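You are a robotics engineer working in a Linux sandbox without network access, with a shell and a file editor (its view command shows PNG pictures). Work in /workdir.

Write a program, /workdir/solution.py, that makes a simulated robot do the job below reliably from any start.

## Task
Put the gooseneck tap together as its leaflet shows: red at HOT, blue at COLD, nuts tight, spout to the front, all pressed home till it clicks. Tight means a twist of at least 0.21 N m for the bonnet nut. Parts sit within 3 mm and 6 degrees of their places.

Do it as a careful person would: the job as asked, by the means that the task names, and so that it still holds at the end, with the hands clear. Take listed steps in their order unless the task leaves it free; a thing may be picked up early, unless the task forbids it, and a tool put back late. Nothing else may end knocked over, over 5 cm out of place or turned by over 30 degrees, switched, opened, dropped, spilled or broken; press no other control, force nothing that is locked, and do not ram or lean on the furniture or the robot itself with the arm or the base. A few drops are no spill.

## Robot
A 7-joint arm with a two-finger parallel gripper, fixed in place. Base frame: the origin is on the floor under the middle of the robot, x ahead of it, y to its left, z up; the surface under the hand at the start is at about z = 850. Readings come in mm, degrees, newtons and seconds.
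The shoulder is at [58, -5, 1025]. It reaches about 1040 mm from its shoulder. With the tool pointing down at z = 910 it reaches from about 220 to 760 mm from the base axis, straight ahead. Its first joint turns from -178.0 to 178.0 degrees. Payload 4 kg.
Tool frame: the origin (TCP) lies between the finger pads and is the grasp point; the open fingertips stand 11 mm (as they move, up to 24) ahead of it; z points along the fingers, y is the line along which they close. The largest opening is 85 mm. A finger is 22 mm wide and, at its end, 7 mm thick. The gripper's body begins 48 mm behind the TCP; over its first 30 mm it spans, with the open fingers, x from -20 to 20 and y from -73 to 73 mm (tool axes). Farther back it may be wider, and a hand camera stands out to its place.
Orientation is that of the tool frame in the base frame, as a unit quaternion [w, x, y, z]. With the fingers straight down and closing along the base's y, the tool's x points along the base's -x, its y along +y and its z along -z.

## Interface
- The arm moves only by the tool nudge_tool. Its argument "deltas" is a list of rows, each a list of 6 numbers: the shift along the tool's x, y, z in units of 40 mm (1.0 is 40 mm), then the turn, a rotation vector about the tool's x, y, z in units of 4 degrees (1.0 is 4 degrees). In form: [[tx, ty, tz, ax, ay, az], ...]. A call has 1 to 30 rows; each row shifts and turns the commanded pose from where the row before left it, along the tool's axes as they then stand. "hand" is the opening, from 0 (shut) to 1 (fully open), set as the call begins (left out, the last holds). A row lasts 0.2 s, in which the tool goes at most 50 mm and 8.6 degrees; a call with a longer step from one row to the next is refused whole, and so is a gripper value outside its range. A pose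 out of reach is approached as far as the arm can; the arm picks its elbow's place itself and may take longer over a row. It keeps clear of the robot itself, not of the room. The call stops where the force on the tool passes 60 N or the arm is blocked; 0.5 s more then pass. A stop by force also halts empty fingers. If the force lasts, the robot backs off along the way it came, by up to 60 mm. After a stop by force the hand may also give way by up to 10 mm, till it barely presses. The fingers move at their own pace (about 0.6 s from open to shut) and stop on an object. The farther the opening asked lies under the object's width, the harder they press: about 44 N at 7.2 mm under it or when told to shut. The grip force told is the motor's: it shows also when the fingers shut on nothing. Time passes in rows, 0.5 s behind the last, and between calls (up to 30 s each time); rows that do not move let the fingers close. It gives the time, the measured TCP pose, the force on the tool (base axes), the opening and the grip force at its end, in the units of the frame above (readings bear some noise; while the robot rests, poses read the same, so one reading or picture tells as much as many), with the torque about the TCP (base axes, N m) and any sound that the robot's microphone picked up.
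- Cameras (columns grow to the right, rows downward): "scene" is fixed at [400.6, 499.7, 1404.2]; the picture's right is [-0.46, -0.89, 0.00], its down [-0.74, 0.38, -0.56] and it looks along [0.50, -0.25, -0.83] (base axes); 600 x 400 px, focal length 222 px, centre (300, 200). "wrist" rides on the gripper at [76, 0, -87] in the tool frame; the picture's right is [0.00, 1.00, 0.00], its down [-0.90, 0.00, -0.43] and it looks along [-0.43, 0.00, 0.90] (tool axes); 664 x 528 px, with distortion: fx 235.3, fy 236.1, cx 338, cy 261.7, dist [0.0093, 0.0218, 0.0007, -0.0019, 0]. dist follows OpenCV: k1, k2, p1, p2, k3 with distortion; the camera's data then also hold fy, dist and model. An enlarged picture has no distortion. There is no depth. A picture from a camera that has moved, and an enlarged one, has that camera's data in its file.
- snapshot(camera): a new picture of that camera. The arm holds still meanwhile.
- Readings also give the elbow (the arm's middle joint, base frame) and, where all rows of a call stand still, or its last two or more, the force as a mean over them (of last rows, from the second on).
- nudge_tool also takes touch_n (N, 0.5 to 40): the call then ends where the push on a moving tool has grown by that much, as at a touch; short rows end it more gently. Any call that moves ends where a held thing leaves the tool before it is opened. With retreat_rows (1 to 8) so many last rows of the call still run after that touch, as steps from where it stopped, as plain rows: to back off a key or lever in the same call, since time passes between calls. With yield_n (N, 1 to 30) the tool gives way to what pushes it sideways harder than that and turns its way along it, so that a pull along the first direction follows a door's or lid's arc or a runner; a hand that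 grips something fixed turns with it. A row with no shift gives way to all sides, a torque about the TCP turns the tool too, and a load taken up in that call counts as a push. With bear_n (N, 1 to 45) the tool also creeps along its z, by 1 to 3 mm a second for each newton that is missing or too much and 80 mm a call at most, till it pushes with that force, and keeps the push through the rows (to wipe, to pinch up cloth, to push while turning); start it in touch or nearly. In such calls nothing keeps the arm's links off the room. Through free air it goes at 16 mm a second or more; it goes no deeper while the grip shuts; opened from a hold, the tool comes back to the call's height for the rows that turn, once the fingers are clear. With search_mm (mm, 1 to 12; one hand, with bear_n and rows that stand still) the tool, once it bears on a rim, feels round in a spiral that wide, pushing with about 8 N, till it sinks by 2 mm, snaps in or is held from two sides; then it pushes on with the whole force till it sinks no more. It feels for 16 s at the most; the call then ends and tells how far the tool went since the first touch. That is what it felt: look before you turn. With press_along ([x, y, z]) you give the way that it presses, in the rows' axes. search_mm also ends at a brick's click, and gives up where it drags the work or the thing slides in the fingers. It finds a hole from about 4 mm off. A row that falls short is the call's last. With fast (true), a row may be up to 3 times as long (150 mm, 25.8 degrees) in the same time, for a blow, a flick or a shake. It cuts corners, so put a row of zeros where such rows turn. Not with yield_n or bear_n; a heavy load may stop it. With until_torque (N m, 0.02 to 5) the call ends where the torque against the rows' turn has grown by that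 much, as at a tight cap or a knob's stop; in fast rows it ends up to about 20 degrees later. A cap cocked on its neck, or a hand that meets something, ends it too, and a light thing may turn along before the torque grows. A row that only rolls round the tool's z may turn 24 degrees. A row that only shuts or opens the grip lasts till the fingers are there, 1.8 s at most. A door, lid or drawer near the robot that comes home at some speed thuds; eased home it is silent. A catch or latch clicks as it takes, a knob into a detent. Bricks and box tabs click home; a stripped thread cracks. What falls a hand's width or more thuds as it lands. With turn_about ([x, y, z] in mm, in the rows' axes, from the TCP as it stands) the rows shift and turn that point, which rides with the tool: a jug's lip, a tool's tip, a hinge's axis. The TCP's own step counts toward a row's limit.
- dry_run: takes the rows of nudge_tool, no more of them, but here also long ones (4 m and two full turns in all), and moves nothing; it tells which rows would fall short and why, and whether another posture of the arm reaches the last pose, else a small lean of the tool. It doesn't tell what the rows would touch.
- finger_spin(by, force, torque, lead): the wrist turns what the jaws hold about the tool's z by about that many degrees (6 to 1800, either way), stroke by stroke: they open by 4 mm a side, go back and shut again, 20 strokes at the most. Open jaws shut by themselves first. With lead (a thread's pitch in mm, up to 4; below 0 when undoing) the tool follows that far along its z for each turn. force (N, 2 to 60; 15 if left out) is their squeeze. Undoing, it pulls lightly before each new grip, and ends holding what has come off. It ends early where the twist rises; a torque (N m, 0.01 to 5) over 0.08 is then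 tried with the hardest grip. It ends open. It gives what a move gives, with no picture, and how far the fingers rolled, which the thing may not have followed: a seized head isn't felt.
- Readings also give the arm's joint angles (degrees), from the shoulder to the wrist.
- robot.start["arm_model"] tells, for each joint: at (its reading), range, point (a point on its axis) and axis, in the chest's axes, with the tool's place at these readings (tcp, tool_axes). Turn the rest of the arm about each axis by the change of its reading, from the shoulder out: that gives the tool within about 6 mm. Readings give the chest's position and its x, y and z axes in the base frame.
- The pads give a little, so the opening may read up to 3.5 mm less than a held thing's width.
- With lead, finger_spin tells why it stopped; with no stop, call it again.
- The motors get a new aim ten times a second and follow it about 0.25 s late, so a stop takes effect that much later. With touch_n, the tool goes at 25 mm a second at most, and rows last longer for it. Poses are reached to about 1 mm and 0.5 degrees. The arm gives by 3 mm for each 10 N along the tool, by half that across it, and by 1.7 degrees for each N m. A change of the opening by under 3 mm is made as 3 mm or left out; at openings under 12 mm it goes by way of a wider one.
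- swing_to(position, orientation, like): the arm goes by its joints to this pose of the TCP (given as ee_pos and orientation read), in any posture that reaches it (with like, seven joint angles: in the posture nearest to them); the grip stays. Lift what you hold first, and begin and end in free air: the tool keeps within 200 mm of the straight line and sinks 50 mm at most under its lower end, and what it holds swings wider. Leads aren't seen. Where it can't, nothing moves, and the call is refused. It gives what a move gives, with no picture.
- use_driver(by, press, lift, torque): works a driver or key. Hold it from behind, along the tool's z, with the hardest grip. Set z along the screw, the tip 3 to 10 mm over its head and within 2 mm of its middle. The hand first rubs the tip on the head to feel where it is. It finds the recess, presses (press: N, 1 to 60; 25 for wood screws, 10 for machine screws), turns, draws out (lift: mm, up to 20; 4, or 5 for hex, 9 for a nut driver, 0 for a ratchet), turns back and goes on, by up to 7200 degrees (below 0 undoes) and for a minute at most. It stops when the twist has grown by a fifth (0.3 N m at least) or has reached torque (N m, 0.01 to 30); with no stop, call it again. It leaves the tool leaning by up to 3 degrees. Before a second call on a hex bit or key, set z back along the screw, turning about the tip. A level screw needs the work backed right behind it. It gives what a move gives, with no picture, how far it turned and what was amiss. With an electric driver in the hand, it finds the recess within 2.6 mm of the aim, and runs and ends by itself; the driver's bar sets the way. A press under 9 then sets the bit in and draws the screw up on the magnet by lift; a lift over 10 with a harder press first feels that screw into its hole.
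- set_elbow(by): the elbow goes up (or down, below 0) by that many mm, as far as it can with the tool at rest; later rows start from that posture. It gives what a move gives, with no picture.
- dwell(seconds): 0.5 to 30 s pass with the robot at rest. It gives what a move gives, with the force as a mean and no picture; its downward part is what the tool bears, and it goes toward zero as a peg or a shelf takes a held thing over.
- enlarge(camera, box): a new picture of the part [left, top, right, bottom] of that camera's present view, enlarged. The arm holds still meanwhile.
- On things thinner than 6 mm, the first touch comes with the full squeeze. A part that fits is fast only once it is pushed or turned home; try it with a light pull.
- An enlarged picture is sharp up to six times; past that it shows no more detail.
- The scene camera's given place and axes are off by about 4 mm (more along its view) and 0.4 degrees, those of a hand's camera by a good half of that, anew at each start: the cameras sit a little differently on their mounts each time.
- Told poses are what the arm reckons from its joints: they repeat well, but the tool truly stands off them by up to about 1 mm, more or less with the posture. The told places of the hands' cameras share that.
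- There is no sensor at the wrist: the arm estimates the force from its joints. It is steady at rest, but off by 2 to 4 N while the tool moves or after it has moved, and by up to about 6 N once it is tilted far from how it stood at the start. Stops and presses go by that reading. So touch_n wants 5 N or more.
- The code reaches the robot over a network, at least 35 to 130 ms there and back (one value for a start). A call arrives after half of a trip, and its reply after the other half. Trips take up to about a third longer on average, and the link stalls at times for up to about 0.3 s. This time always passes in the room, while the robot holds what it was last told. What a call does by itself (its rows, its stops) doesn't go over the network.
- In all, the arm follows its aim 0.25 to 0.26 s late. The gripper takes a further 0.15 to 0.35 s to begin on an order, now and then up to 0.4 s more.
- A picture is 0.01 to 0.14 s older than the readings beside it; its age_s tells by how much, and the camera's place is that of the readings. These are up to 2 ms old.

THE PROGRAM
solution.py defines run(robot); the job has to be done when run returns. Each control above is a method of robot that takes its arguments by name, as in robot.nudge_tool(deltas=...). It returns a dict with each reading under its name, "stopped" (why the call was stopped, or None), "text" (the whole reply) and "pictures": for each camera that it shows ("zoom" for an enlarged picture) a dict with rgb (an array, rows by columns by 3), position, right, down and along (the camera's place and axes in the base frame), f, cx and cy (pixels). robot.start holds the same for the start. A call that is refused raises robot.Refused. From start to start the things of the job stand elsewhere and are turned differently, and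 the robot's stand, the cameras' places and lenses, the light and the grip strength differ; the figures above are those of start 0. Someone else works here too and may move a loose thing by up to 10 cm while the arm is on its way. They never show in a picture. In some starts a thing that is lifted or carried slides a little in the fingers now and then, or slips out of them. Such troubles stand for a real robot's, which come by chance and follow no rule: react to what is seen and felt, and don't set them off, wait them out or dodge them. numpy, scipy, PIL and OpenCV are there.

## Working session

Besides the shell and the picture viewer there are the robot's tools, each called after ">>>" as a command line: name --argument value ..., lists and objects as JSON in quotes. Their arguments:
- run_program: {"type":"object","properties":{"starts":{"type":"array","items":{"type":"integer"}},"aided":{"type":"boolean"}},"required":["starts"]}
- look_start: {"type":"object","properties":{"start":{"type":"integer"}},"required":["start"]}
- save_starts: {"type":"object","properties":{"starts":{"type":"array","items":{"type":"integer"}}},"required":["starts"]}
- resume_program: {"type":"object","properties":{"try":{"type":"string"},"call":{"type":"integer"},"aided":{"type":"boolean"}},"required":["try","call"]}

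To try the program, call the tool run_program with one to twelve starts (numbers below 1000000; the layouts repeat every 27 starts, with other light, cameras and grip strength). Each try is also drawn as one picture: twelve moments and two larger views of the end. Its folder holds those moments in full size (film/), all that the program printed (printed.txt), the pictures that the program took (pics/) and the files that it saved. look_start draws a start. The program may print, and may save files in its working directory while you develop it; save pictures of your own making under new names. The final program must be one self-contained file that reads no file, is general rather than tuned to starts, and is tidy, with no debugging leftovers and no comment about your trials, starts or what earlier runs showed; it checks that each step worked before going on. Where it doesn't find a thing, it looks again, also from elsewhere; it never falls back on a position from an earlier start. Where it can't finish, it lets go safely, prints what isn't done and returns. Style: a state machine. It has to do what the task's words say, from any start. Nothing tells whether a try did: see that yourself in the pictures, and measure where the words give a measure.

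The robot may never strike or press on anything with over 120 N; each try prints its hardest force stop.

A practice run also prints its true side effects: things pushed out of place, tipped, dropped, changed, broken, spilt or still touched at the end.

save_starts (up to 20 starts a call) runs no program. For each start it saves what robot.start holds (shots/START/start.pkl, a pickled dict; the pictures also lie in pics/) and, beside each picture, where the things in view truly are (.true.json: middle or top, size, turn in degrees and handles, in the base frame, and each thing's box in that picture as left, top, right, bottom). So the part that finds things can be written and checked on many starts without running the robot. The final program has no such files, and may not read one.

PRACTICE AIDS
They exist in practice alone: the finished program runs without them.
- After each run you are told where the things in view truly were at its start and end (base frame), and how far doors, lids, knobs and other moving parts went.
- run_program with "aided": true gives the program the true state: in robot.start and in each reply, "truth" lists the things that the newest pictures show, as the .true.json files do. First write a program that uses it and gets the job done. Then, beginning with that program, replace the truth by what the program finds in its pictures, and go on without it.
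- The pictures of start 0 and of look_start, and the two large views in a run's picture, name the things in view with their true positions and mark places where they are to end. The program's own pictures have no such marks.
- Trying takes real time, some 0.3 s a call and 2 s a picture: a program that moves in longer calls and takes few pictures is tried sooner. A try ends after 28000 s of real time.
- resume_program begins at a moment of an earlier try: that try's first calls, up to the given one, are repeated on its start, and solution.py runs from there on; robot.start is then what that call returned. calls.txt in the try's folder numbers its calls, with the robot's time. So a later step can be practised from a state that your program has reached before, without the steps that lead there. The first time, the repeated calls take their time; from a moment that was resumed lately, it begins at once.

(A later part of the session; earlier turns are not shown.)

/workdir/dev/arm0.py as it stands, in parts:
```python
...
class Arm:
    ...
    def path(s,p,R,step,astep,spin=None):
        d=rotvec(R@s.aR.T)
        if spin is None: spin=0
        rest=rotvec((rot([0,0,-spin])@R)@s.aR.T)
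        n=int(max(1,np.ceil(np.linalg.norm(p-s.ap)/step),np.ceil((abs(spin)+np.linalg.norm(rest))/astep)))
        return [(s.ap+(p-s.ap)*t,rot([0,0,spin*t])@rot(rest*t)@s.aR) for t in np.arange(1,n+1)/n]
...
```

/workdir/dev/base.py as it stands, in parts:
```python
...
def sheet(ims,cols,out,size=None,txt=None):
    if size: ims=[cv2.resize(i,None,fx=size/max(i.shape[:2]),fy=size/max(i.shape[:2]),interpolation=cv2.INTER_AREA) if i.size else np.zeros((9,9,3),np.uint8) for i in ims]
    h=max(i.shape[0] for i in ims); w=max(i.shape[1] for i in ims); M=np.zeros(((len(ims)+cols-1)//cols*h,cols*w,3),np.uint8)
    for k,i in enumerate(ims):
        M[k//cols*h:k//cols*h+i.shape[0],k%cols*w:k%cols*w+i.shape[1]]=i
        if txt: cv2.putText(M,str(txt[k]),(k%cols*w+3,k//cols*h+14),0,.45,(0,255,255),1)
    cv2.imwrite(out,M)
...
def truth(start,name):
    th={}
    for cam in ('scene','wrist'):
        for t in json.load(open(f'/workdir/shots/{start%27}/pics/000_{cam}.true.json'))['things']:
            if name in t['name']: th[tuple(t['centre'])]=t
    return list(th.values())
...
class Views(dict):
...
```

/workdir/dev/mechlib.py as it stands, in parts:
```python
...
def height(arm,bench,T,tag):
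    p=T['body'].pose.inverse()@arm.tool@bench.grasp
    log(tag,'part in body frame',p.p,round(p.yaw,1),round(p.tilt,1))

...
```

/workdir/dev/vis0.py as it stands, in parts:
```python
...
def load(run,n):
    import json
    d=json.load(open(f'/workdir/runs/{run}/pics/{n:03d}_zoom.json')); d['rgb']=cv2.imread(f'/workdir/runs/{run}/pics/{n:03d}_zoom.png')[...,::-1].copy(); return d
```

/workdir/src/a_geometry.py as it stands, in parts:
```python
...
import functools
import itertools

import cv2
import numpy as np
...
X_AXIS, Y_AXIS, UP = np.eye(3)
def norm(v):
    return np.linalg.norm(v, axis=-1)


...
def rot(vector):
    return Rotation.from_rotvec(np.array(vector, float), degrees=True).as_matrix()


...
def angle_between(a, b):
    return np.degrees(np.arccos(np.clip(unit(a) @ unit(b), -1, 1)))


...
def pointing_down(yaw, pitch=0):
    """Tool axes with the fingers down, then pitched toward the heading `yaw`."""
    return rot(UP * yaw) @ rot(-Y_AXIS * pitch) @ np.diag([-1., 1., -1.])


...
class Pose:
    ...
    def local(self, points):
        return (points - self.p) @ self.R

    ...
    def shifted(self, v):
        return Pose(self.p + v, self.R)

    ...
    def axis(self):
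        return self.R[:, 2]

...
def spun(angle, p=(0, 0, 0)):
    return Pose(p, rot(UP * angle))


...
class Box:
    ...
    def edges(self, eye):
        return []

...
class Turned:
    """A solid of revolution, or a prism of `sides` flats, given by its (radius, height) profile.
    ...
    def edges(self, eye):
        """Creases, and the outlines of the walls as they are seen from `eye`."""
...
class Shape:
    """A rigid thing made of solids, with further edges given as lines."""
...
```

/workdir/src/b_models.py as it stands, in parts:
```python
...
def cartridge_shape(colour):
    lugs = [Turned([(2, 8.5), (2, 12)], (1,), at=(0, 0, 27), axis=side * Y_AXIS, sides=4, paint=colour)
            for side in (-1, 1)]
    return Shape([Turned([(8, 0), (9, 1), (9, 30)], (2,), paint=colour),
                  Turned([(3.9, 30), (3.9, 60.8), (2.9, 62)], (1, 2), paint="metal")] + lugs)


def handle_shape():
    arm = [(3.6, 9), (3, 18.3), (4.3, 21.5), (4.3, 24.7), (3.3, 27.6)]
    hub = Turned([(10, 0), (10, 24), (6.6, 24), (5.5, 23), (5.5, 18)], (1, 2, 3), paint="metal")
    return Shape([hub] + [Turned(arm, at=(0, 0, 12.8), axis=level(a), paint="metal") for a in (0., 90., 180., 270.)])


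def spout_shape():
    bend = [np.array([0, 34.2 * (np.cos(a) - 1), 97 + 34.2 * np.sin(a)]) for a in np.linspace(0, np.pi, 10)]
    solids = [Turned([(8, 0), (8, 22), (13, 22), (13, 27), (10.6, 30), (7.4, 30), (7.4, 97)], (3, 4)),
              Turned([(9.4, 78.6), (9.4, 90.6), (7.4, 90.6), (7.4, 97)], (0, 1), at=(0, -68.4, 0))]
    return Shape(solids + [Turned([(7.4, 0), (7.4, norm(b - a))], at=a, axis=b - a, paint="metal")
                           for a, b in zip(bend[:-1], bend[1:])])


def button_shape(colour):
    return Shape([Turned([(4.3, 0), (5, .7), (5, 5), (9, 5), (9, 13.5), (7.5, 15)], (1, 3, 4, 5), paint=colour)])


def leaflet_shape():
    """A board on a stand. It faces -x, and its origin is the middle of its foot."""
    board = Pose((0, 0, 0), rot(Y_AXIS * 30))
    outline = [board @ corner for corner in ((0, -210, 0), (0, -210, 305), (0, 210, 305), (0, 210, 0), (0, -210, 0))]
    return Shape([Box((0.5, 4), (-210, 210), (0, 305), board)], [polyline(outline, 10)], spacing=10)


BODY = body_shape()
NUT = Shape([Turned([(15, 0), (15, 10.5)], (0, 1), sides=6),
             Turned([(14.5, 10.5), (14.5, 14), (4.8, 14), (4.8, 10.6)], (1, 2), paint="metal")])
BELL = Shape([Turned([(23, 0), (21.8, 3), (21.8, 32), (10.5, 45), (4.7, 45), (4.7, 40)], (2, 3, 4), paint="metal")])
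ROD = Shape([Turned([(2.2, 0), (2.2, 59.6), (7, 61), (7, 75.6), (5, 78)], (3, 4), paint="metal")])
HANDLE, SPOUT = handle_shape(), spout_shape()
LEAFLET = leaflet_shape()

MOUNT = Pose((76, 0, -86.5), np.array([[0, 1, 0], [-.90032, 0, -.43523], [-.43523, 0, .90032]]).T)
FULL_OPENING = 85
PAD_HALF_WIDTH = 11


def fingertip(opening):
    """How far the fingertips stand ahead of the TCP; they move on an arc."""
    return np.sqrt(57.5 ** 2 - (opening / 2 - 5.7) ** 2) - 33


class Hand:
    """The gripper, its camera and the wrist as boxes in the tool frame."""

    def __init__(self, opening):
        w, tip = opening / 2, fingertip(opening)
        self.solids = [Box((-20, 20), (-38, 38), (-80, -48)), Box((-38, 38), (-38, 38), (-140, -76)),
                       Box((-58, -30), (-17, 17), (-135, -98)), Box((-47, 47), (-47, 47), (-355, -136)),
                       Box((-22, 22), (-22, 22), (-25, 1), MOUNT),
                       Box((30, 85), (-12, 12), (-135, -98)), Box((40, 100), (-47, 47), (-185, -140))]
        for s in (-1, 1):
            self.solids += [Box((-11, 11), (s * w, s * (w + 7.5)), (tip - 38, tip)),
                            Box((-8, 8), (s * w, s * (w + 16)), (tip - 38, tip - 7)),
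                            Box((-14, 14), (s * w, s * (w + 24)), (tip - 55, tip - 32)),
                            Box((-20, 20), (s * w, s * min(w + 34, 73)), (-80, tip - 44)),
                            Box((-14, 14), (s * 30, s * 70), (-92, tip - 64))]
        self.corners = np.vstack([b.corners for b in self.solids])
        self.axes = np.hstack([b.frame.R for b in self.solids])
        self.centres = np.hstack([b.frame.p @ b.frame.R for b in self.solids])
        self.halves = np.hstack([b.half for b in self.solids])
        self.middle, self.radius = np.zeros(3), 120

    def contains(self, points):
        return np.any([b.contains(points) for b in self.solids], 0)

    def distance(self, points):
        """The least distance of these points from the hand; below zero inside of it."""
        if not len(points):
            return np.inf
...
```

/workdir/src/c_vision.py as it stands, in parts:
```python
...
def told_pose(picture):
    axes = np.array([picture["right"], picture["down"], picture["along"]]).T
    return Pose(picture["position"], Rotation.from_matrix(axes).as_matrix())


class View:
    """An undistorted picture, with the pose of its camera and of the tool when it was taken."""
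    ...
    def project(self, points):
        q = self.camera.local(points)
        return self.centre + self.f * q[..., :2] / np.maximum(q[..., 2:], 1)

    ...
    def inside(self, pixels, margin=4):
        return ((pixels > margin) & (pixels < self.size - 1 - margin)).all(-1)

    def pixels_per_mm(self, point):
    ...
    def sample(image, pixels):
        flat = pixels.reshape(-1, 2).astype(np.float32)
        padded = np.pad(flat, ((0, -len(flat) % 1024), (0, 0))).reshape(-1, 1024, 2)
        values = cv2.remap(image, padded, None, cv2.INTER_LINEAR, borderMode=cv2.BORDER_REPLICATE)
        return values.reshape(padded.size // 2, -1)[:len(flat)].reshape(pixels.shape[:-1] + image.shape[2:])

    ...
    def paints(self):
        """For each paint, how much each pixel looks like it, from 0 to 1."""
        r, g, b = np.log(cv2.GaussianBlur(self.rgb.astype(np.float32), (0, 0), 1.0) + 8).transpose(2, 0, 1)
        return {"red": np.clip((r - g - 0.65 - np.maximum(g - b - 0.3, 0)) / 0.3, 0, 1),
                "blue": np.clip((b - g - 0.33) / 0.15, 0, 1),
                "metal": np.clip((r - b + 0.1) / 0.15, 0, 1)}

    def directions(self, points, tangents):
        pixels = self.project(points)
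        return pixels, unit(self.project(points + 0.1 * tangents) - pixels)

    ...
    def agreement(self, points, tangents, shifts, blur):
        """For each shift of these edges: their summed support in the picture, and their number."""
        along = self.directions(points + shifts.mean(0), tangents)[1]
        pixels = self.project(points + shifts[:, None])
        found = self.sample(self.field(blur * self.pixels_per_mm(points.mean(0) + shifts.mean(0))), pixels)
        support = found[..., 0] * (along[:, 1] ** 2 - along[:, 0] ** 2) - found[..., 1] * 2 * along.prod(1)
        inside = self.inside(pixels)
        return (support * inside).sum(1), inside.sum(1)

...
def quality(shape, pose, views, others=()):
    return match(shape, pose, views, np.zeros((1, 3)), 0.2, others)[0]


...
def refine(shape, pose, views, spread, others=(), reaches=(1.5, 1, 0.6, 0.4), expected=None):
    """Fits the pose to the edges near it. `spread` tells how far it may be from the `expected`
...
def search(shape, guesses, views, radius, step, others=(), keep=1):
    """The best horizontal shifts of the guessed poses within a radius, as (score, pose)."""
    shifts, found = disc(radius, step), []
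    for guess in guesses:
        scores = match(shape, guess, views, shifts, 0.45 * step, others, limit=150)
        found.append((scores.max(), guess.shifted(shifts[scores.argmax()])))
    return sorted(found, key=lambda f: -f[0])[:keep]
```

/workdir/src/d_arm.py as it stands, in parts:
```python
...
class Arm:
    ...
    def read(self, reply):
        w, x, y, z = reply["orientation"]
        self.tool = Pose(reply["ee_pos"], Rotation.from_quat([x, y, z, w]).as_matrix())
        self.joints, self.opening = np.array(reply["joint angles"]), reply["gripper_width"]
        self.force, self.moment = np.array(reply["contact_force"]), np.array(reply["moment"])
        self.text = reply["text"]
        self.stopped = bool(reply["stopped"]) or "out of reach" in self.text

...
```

```bash
cd /workdir && tail -12 runs/013_start22/log.txt | cut -c1-220 | head -6; python3 - <<'E'
s=open('src/b_models.py').read()
s=s.replace('''HANDLE, SPOUT = handle_shape(), spout_shape()
LEAFLET = leaflet_shape()
''','''HANDLE, SPOUT = handle_shape(), spout_shape()
LEAFLET = leaflet_shape()


def lying(height, tilt=90, roll=0):
    """A part that has tipped over, with its origin at that height."""
    return Pose(UP * height, rot(Y_AXIS * tilt) @ rot(UP * roll))


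@dataclass(eq=False)
class Kind:
    """What is known of a kind of thing. Heights are along its own axis."""
    name: str
    shape: Shape
    period: int             # the least turn about its axis that leaves it the same; 0 if it is round
    rests: tuple = (Pose(),)    # the ways it can rest on a level surface, upright first
    seat: float = 0         # the height of its origin in the assembled tap
    entry: float = 0        # how far above that it meets its seat
    width: float = 0        # between the fingers
    grip: tuple = (0, 0)    # the heights between which the fingers touch it
    sides: tuple = tuple(range(0, 360, 20))    # the headings of the hand that grip it well
    press: float = 0        # the force that brings it home
    clicks: bool = False
    holder: Shape = None    # what it stands in, on its tray

    def headings(self, rest, step):
        """The rest, turned to all headings that look different."""
        period = 360 if 1 < rest.tilt < 179 else self.period
        count = max(1, int(period / step))
        return [spun(k * period / count) @ rest for k in range(count)]


def cartridge_kind(name, colour):
    return Kind(name, cartridge_shape(colour), 180, (Pose(), lying(9)), 42, 28, 7.8, (38, 62), press=28)


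def button_kind(name, colour):
    return Kind(name, button_shape(colour), 0, (Pose(), lying(9), lying(15, 180)), 109, 5, 18, (6.5, 15),
                press=30, clicks=True)


BODY_KIND = Kind("tap body", BODY, 360)
HOT_CARTRIDGE, COLD_CARTRIDGE = cartridge_kind("hot cartridge", "red"), cartridge_kind("cold cartridge", "blue")
HOT_BUTTON, COLD_BUTTON = button_kind("hot button", "red"), button_kind("cold button", "blue")
NUT_KIND = Kind("bonnet nut", NUT, 60, (Pose(), lying(15), lying(14, 180)), 62, 42, 30, (1.5, 10.5), tuple(range(30, 360, 60)))
BELL_KIND = Kind("bell cover", BELL, 0, (Pose(), lying(23, 92), lying(45, 180)), 41.7, 62, 43.9, (13, 32), press=20)
ROD_KIND = Kind("pull rod", ROD, 0, (Pose(), lying(2.2, 85.5)), 42, 24, 14, (61, 76), press=15,
                holder=Shape([Turned([(6, 0), (6, 22), (2.6, 22), (2.6, 1)])]))
SPOUT_KIND = Kind("spout", SPOUT, 360, (Pose(), lying(13, 93)), 42, 22, 14.9, (78, 105), (90, 270), 45, True,
                  holder=Shape([Turned([(11, 0), (11, 21), (8.5, 21), (8.5, 1)])]))
HANDLE_KIND = Kind("cross handle", HANDLE, 90, (Pose(), lying(24, 180)), 90, 14, 34.8, (3, 17), (45, 135, 225, 315), 35, True)
''')
open('src/b_models.py','w').write(s)
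s=open('src/a_geometry.py').read()
s=s.replace("import itertools\n","import itertools\nfrom dataclasses import dataclass\n")
open('src/a_geometry.py','w').write(s)
E
cat >> dev/base.py <<'E'
def alltruth(start):
    th={}
    for cam in ('scene','wrist'):
        for t in json.load(open(f'/workdir/shots/{start%27}/pics/000_{cam}.true.json'))['things']: th[(t['name'],tuple(t['centre']))]=t
    return list(th.values())
def survey_views(start,calibrated=True):
    d=f'/workdir/runs/013_start{start}'; V=Views(d); vs=[V[n] for n in sorted(V.info)[:8]]
    import os
    if calibrated and os.path.exists(d+'/cal.pkl'):
        c=pickle.load(open(d+'/cal.pkl','rb'))
        for v in vs: v.camera=v.camera@Pose(c['p'],c['R'])
        return vs,Pose(*c['body'])
    t=truth(start,'tap body')[0]
    return vs,spun(t['yaw'],np.r_[t['centre'][:2],850])
E
cd dev; python3 - <<'E'
from base import *
ims=[]
for st in (10,26):
    vs,b=survey_views(st); ims+=[v.rgb[...,::-1] for v in vs]
    print([np.round(v.camera.p) for v in vs])
sheet(ims,4,'m1.png',450)
E
```

```text
[29]     set_el {by: 200} p=[ 500.2  -15.5 1122.7] yaw=-90 tilt=0.1 F=[ 0.4  0.1 -1.7] M=[-0.01  0.1   0.  ] w=85.3/0.0 q=[161 -18 159  72   6  91  89] 1.0s  ['out of reach, approached as far as the arm can: row 1']
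[29] Traceback (most recent call last):
  File "solution.py", line 972, in run
    eye.calibrate(b)
    ~~~~~~~~~~~~~^^^
  File "solution.py", line 811, in calibrate
[array([ 451., -305., 1210.]), array([ 491., -199., 1210.]), array([ 500.,  -69., 1210.]), array([ 501.,   61., 1210.]), array([ 500.,  191., 1210.]), array([ 500.,  321., 1209.]), array([ 473.,  430., 1210.]), array([ 421.,  492., 1209.])]
[array([ 451., -308., 1213.]), array([ 491., -203., 1213.]), array([ 500.,  -73., 1213.]), array([ 500.,   58., 1213.]), array([ 500.,  188., 1213.]), array([ 500.,  317., 1213.]), array([ 473.,  426., 1213.]), array([ 420.,  487., 1213.])]
```

View /workdir/dev/m1.png

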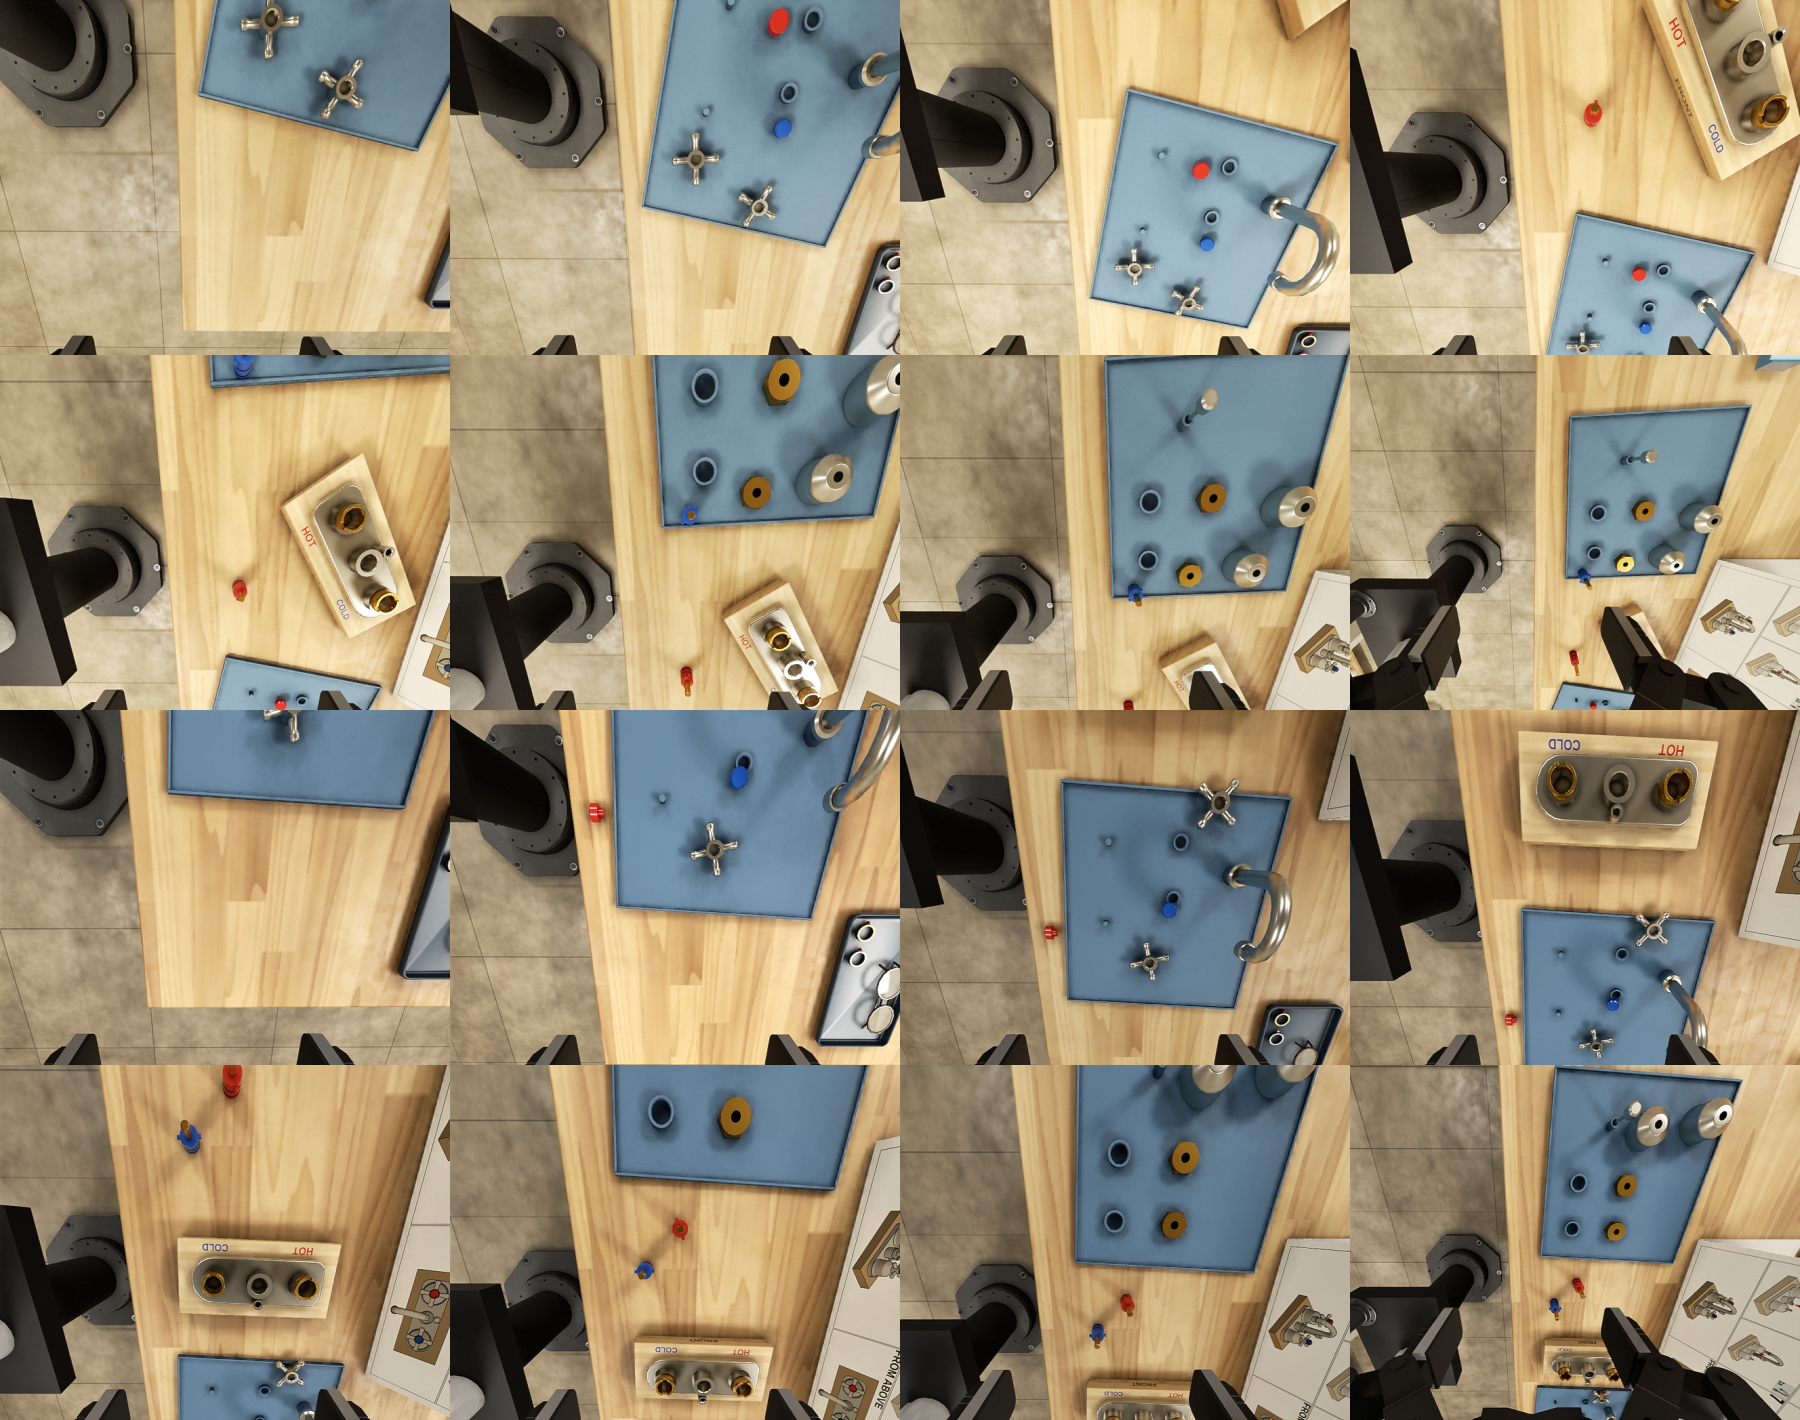

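```bash
cd /workdir && grep -o "^\[[0-9]*\] *[a-z_]*\|p=\[[^]]*\]\|q=\[[^]]*\]" runs/013_start22/log.txt | paste -sd' ' | sed 's/\[\([0-9]*\)\] /\n\1 /g' | grep q= | head -14; cd dev; python3 - <<'E'
from base import *
for s in range(27):
    st=pickle.load(open(f'/workdir/shots/{s}/start.pkl','rb')); pic=st['pictures']['scene']
    tool=Pose(st['ee_pos'],pointing_down(0))
    v=View(pic,told_pose(pic),tool,85)
    t=time.time()
    g=[spun(a,(700,120,850)) for a in (-8,-4,0,4,8)]
    r=search(LEAFLET,g,[v],260,5,keep=1)
    p=refine(LEAFLET,r[0][1],[v],(20,20,2,.3,2,3),reaches=(10,6,4))
    l=truth(s,'leaflet')
    print(s,np.round(st['joint angles']).astype(int),np.round(st['ee_pos']),np.round(pic['position']),round(r[0][0],2),np.round(p.p),round(p.yaw,1),[(x['centre'][0]-97,x['centre'][1]) for x in l],round(quality(LEAFLET,p,[v]),2),round(time.time()-t,1))
E
```

```text
1     nudge_ p=[ 376.4  -10.3 1133.6] q=[109 -33  67  92  31 101 140] 
2     nudge_ p=[ 449.8 -381.5 1123.3] q=[110 -46 106  46  48 110 112] 
4     set_el p=[ 450.1 -381.1 1123.8] q=[123 -36 153  45  16 102 128] 
5     nudge_ p=[ 489.5 -275.6 1124.4] q=[128 -30 148  56  15  97 115] 
7     set_el p=[ 489.7 -275.4 1124.3] q=[138 -28 168  56   5  97 122] 
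8     nudge_ p=[ 500.4 -146.6 1123.2] q=[137 -23 144  67  14  93 100] 
10     set_el p=[ 500.6 -146.6 1123.3] q=[151 -21 168  67   4  93 108] 
11     nudge_ p=[ 500.   -15.3 1122.5] q=[148 -20 138  73  14  92  83] 
13     set_el p=[ 500.2  -15.4 1122.8] q=[161 -18 159  72   6  91  89] 
15     set_el p=[ 500.2  -15.5 1122.7] q=[161 -18 159  72   6  91  89] 
17     set_el p=[ 500.2  -15.5 1122.7] q=[161 -18 159  72   6  91  89] 
19     set_el p=[ 500.2  -15.5 1122.7] q=[161 -18 159  72   6  91  89] 
21     set_el p=[ 500.2  -15.5 1122.7] q=[161 -18 159  72   6  91  89] 
22     set_el p=[ 500.2  -15.5 1122.7] q=[161 -18 159  72   6  91  89] 
0 [-27  23 -65  79  20  91 144] [ 446.  112. 1116.] [ 401.  500. 1404.] 0.7 [670. 190. 853.] -0.1 [(668.0, 190.0)] 0.78 0.6
1 [117 -21  75  89  20  96 139] [ 367.   86. 1148.] [ 220. -499. 1404.] 0.67 [714.  82. 850.] -0.1 [] 0.72 0.6
2 [ 61   4  -1  89   0  86 118] [ 221.  305. 1116.] [ 400. -649. 1564.] 0.74 [658. 152. 850.] 1.0 [] 0.91 0.5
3 [  46   32   95   82  -32   99 -136] [ 457.  -54. 1113.] [ 221.  499. 1404.] 0.65 [716. 138. 845.] -1.6 [(716.0, 141.0)] 0.84 0.6
4 [108 -26  70  83  25 105 148] [ 376.   -1. 1180.] [ 400. -499. 1404.] 0.72 [664. 192. 848.] 0.9 [] 0.8 0.7
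5 [-127  -29  -71   88  -28  101 -127] [ 370.  -71. 1137.] [ 220.  499. 1404.] 0.65 [620.  92. 844.] -0.8 [(618.0, 90.0)] 0.78 0.5
6 [ 50   9   0  77   0  94 129] [ 302.  296. 1150.] [ 400. -499. 1564.] 0.8 [719. 145. 853.] 0.6 [] 0.87 0.6
7 [110 -32  68  92  30  99 140] [ 377.    4. 1131.] [ 220.  649. 1564.] 0.72 [611.  17. 848.] 0.4 [(612.0, 17.0)] 0.8 0.7
8 [ 52   3  -2  90   0  87 127] [ 260.  272. 1120.] [ 400.  500. 1564.] 0.67 [674. 240. 851.] -0.3 [] 0.72 0.6
9 [  -6    3   34   73   -1  105 -141] [ 321. -195. 1216.] [ 401. -499. 1404.] 0.76 [728.  50. 852.] 0.4 [] 0.82 0.6
10 [  -2    1   22   78    0  101 -157] [ 356. -120. 1195.] [  50.  499. 1564.] 0.47 [891. 123. 850.] 0.0 [] 0.47 0.6
11 [  5  25 -33  65  13  94 146] [ 489.  189. 1122.] [ 221. -650. 1564.] 0.74 [715.  43. 852.] 0.3 [(718.0, 40.0)] 0.75 0.7
12 [ -13   13   25   74   -5   94 -143] [ 410. -208. 1144.] [ 221.  650. 1564.] 0.69 [674.  41. 851.] -0.5 [] 0.7 0.7
13 [ -1  10 -32  80   5  91 150] [ 399.  154. 1138.] [ 220. -499. 1404.] 0.58 [627. 107. 851.] 0.6 [(618.0, 90.0)] 0.58 0.5
14 [ 54   3  -1  87   0  90 126] [ 257.  276. 1136.] [ 400.  500. 1564.] 0.63 [668. 189. 851.] -1.5 [] 0.82 0.6
15 [ 77   5   7  77  -1  98 110] [ 176.  332. 1177.] [ 220. -499. 1404.] 0.74 [659. 165. 849.] 0.9 [] 0.8 0.7
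16 [118 -26  71  81  25 106 139] [ 373.   49. 1188.] [ 220. -649. 1404.] 0.68 [670.  94. 848.] 0.7 [] 0.72 0.6
17 [ 54   3   3  78   0  98 129] [ 268.  264. 1181.] [ 400.  499. 1404.] 0.64 [623.  42. 844.] -0.2 [] 0.85 0.5
18 [   7   13   32   81   -7   88 -156] [ 445. -118. 1114.] [ 221.  500. 1564.] 0.74 [717.  93. 848.] -0.4 [] 0.78 0.6
19 [111 -25  73  92  24  96 142] [ 374.   43. 1134.] [ 400.  499. 1564.] 0.8 [764.  82. 851.] -0.9 [] 0.87 0.6
20 [ 52   3   0  84   0  93 128] [ 264.  267. 1151.] [ 220. -499. 1404.] 0.78 [672. 196. 849.] 0.4 [] 0.8 0.6
21 [ 88   8   4  72  -1 100  97] [  98.  364. 1190.] [ 220.  500. 1404.] 0.8 [623. 183. 850.] 0.1 [] 0.87 0.4
22 [109 -33  67  92  31 101 140] [ 376.  -10. 1134.] [  51.  649. 1404.] 0.69 [670.  93. 852.] -0.8 [(668.0, 90.0)] 0.71 0.6
23 [ 20   2 -11  85   0  93 148] [ 337.  169. 1154.] [ 401. -649. 1405.] 0.76 [673. 146. 853.] 0.3 [] 0.81 0.6
24 [ 56   4   0  88   0  89 124] [ 246.  284. 1128.] [ 400.  500. 1564.] 0.53 [603.  91. 847.] 3.5 [] 0.58 0.7
25 [110 -29  69  87  27 102 142] [ 376.   13. 1157.] [  51.  650. 1404.] 0.58 [620.  47. 846.] -0.9 [(618.0, 40.0)] 0.67 0.6
26 [ -18    1    6   82    0   98 -155] [ 352. -131. 1177.] [ 400. -499. 1564.] 0.78 [716. 195. 851.] 0.7 [] 0.81 0.6
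```

```bash
cd /workdir && cat > src/c_vision2.py <<'E'


def outline_from_above(shape, pose, limit):
    """Some of the edges that show from straight above, as points and tangents."""
    points, tangents = shape.edges(pose.local(pose @ shape.middle + 350 * UP))
    above = points[:, None] + np.arange(0.8, 60, 1.2)[:, None] * pose.R[2]
    seen = np.nonzero(~shape.contains(above).any(1))[0]
    seen = seen[np.linspace(0, len(seen) - 1, min(limit, len(seen))).astype(int)]
    return pose @ points[seen], tangents[seen] @ pose.R.T


def scan(shape, guesses, views, places, step, count):
    """The `count` likeliest of the guessed poses when moved to any of the places, well apart from each other."""
    paint = next((s.paint for s in shape.solids if s.paint in ("red", "blue")), None)
    found = []
    for guess in guesses:
        points, tangents = outline_from_above(shape, guess, 36 + int(shape.radius / 2))
        total, seen = np.zeros(len(places)), np.zeros(len(places))
        for view in views:
            pixels = view.project(guess @ shape.middle + places)
            inside = view.inside(pixels, 10)
            seen += inside
            if paint:
                inside[inside] = view.sample(view.paint_near(paint), pixels[inside]) > 0.5
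            tiles = (places[:, :2] // 120) @ (1, 100)
            for tile in np.unique(tiles[inside]):
                chosen = inside & (tiles == tile)
                total[chosen] += view.agreement(points, tangents, places[chosen], 0.5 * step)[0] / len(points)
        scores = total / (seen + 0.4)
        found += [(scores[i], guess.shifted(places[i])) for i in np.argsort(-scores)[:40 * count] if scores[i] > 0.1]
    best = []
    for _, pose in sorted(found, key=lambda f: -f[0]):
        if len(best) < count and all(norm(pose @ shape.middle - other @ shape.middle) > 8
                                     or angle_between(pose.axis, other.axis) > 40 for other in best):
            best.append(pose)
    return best
E
python3 - <<'E'
s=open('/workdir/src/c_vision.py').read()
s=s.replace('''    def directions(self''','''    def paint_near(self, paint):
        if paint not in self.fields:
            self.fields[paint] = cv2.dilate(self.paints[paint], np.ones((int(self.f / 40) + 1,) * 2, np.uint8))
        return self.fields[paint]

    def directions(self''')
s=s.replace('''        pixels = self.project(points + shifts[:, None])
''','''        x, y, z = (np.add.outer(a, b, dtype=np.float32)
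                   for a, b in zip((shifts @ self.camera.R).T, self.camera.local(points).T))
        z = self.f / np.maximum(z, 1)
        pixels = np.dstack([x * z + float(self.centre[0]), y * z + float(self.centre[1])])
''')
s=s.replace('''        return ((pixels > margin) & (pixels < self.size - 1 - margin)).all(-1)
''','''        u, v = pixels[..., 0], pixels[..., 1]
        return (u > margin) & (v > margin) & (u < self.size[0] - 1 - margin) & (v < self.size[1] - 1 - margin)
''')
open('/workdir/src/c_vision.py','w').write(s)
E
cat > dev/f1.py <<'E'
from base import *
G=lambda step,z:np.array([(x,y,z) for x in np.arange(280,780,step) for y in np.arange(-480,700,step)])
for st in map(int,sys.argv[1:]):
    vs,b=survey_views(st); T=b.p[2]; out=[]
    for kind,step,turn,z in ((BODY_KIND,4,6,0),(SPOUT_KIND,3,10,5),(BELL_KIND,2.5,0,3),(HANDLE_KIND,2.5,10,3),(NUT_KIND,2.5,15,3),(ROD_KIND,2.5,9,5),(HOT_CARTRIDGE,2.5,30,3),(COLD_CARTRIDGE,2.5,30,3),(HOT_BUTTON,2,30,3),(COLD_BUTTON,2,30,3)):
        t=time.time()
        g=[h for r in (kind.rests if 'button' in kind.name else kind.rests[:1]) for h in kind.headings(r,turn or 9)]
        if kind is BODY_KIND: g=g[:len(g)//2]
        c=scan(kind.shape,g,vs,G(step,T+z),step,8)
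        tr=truth(st,kind.name)
        rank=[next((i for i,p in enumerate(c) if norm((p@kind.shape.middle)[:2]-x['centre'][:2])<7),-1) for x in tr]
        out.append(f"{kind.name[:8]} {rank} {time.time()-t:.1f}s")
    print(st,'; '.join(out),flush=True)
E
cd dev; (python3 f1.py 2 6 9 10 14 & python3 f1.py 18 20 22 23 26; wait)
```

```text
2 tap body [0] 9.2s; spout [0] 11.5s; bell cov [1, 0] 0.7s; cross ha [1, 0] 3.6s; bonnet n [0, 1] 1.6s; pull rod [] 0.4s; hot cart [0] 0.6s; cold car [0] 0.6s; hot butt [2] 4.3s; cold but [0] 4.7s
18 tap body [0] 9.7s; spout [0] 12.4s; bell cov [1, 0] 0.7s; cross ha [1, 0] 3.7s; bonnet n [1, 0] 1.7s; pull rod [0] 0.8s; hot cart [0] 1.2s; cold car [0] 0.8s; hot butt [0] 4.5s; cold but [0] 3.4s
6 tap body [0] 9.1s; spout [4] 12.3s; bell cov [1, 0] 0.6s; cross ha [0, 1] 3.2s; bonnet n [0, 1] 1.4s; pull rod [] 0.4s; hot cart [0] 0.5s; cold car [0] 0.5s; hot butt [2] 2.0s; cold but [0] 1.6s
20 tap body [0] 9.7s; spout [0] 13.1s; bell cov [0, 1] 0.7s; cross ha [1, 0] 4.8s; bonnet n [1, 0] 2.5s; pull rod [0] 0.4s; hot cart [0] 0.4s; cold car [0] 0.4s; hot butt [0] 3.6s; cold but [0] 3.2s
9 tap body [0] 11.4s; spout [-1] 13.1s; bell cov [0, 1] 0.7s; cross ha [1, 0] 3.6s; bonnet n [0, 1] 1.7s; pull rod [0] 0.4s; hot cart [0] 0.5s; cold car [0] 0.5s; hot butt [0] 2.1s; cold but [0] 1.8s
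22 tap body [0] 10.4s; spout [4] 18.9s; bell cov [-1, -1] 0.6s; cross ha [1, 0] 4.2s; bonnet n [-1, -1] 2.0s; pull rod [-1] 0.6s; hot cart [-1] 0.6s; cold car [1] 0.6s; hot butt [0] 3.4s; cold but [0] 2.0s
10 tap body [0] 8.5s; spout [7] 16.3s; bell cov [0, 1] 0.7s; cross ha [0, 1] 3.8s; bonnet n [1, 0] 1.7s; pull rod [0] 0.5s; hot cart [0] 0.5s; cold car [0] 0.5s; hot butt [0] 2.1s; cold but [0] 1.9s
23 tap body [0] 10.1s; spout [0] 16.0s; bell cov [0, 1] 0.7s; cross ha [1, 0] 4.0s; bonnet n [0, 1] 1.6s; pull rod [0] 0.5s; hot cart [0] 0.5s; cold car [0] 0.5s; hot butt [0] 9.0s; cold but [0] 8.9s
14 tap body [0] 9.3s; spout [0] 13.2s; bell cov [0, 1] 0.7s; cross ha [1, 0] 4.1s; bonnet n [0, 1] 1.8s; pull rod [0] 0.4s; hot cart [0] 0.6s; cold car [0] 0.5s; hot butt [0] 3.5s; cold but [0] 3.5s
26 tap body [0] 11.4s; spout [0] 14.6s; bell cov [1, 0] 0.7s; cross ha [1, 0] 3.6s; bonnet n [0, 1] 1.7s; pull rod [0] 0.5s; hot cart [0] 0.5s; cold car [0] 0.5s; hot butt [0] 1.8s; cold but [0] 1.7s
```

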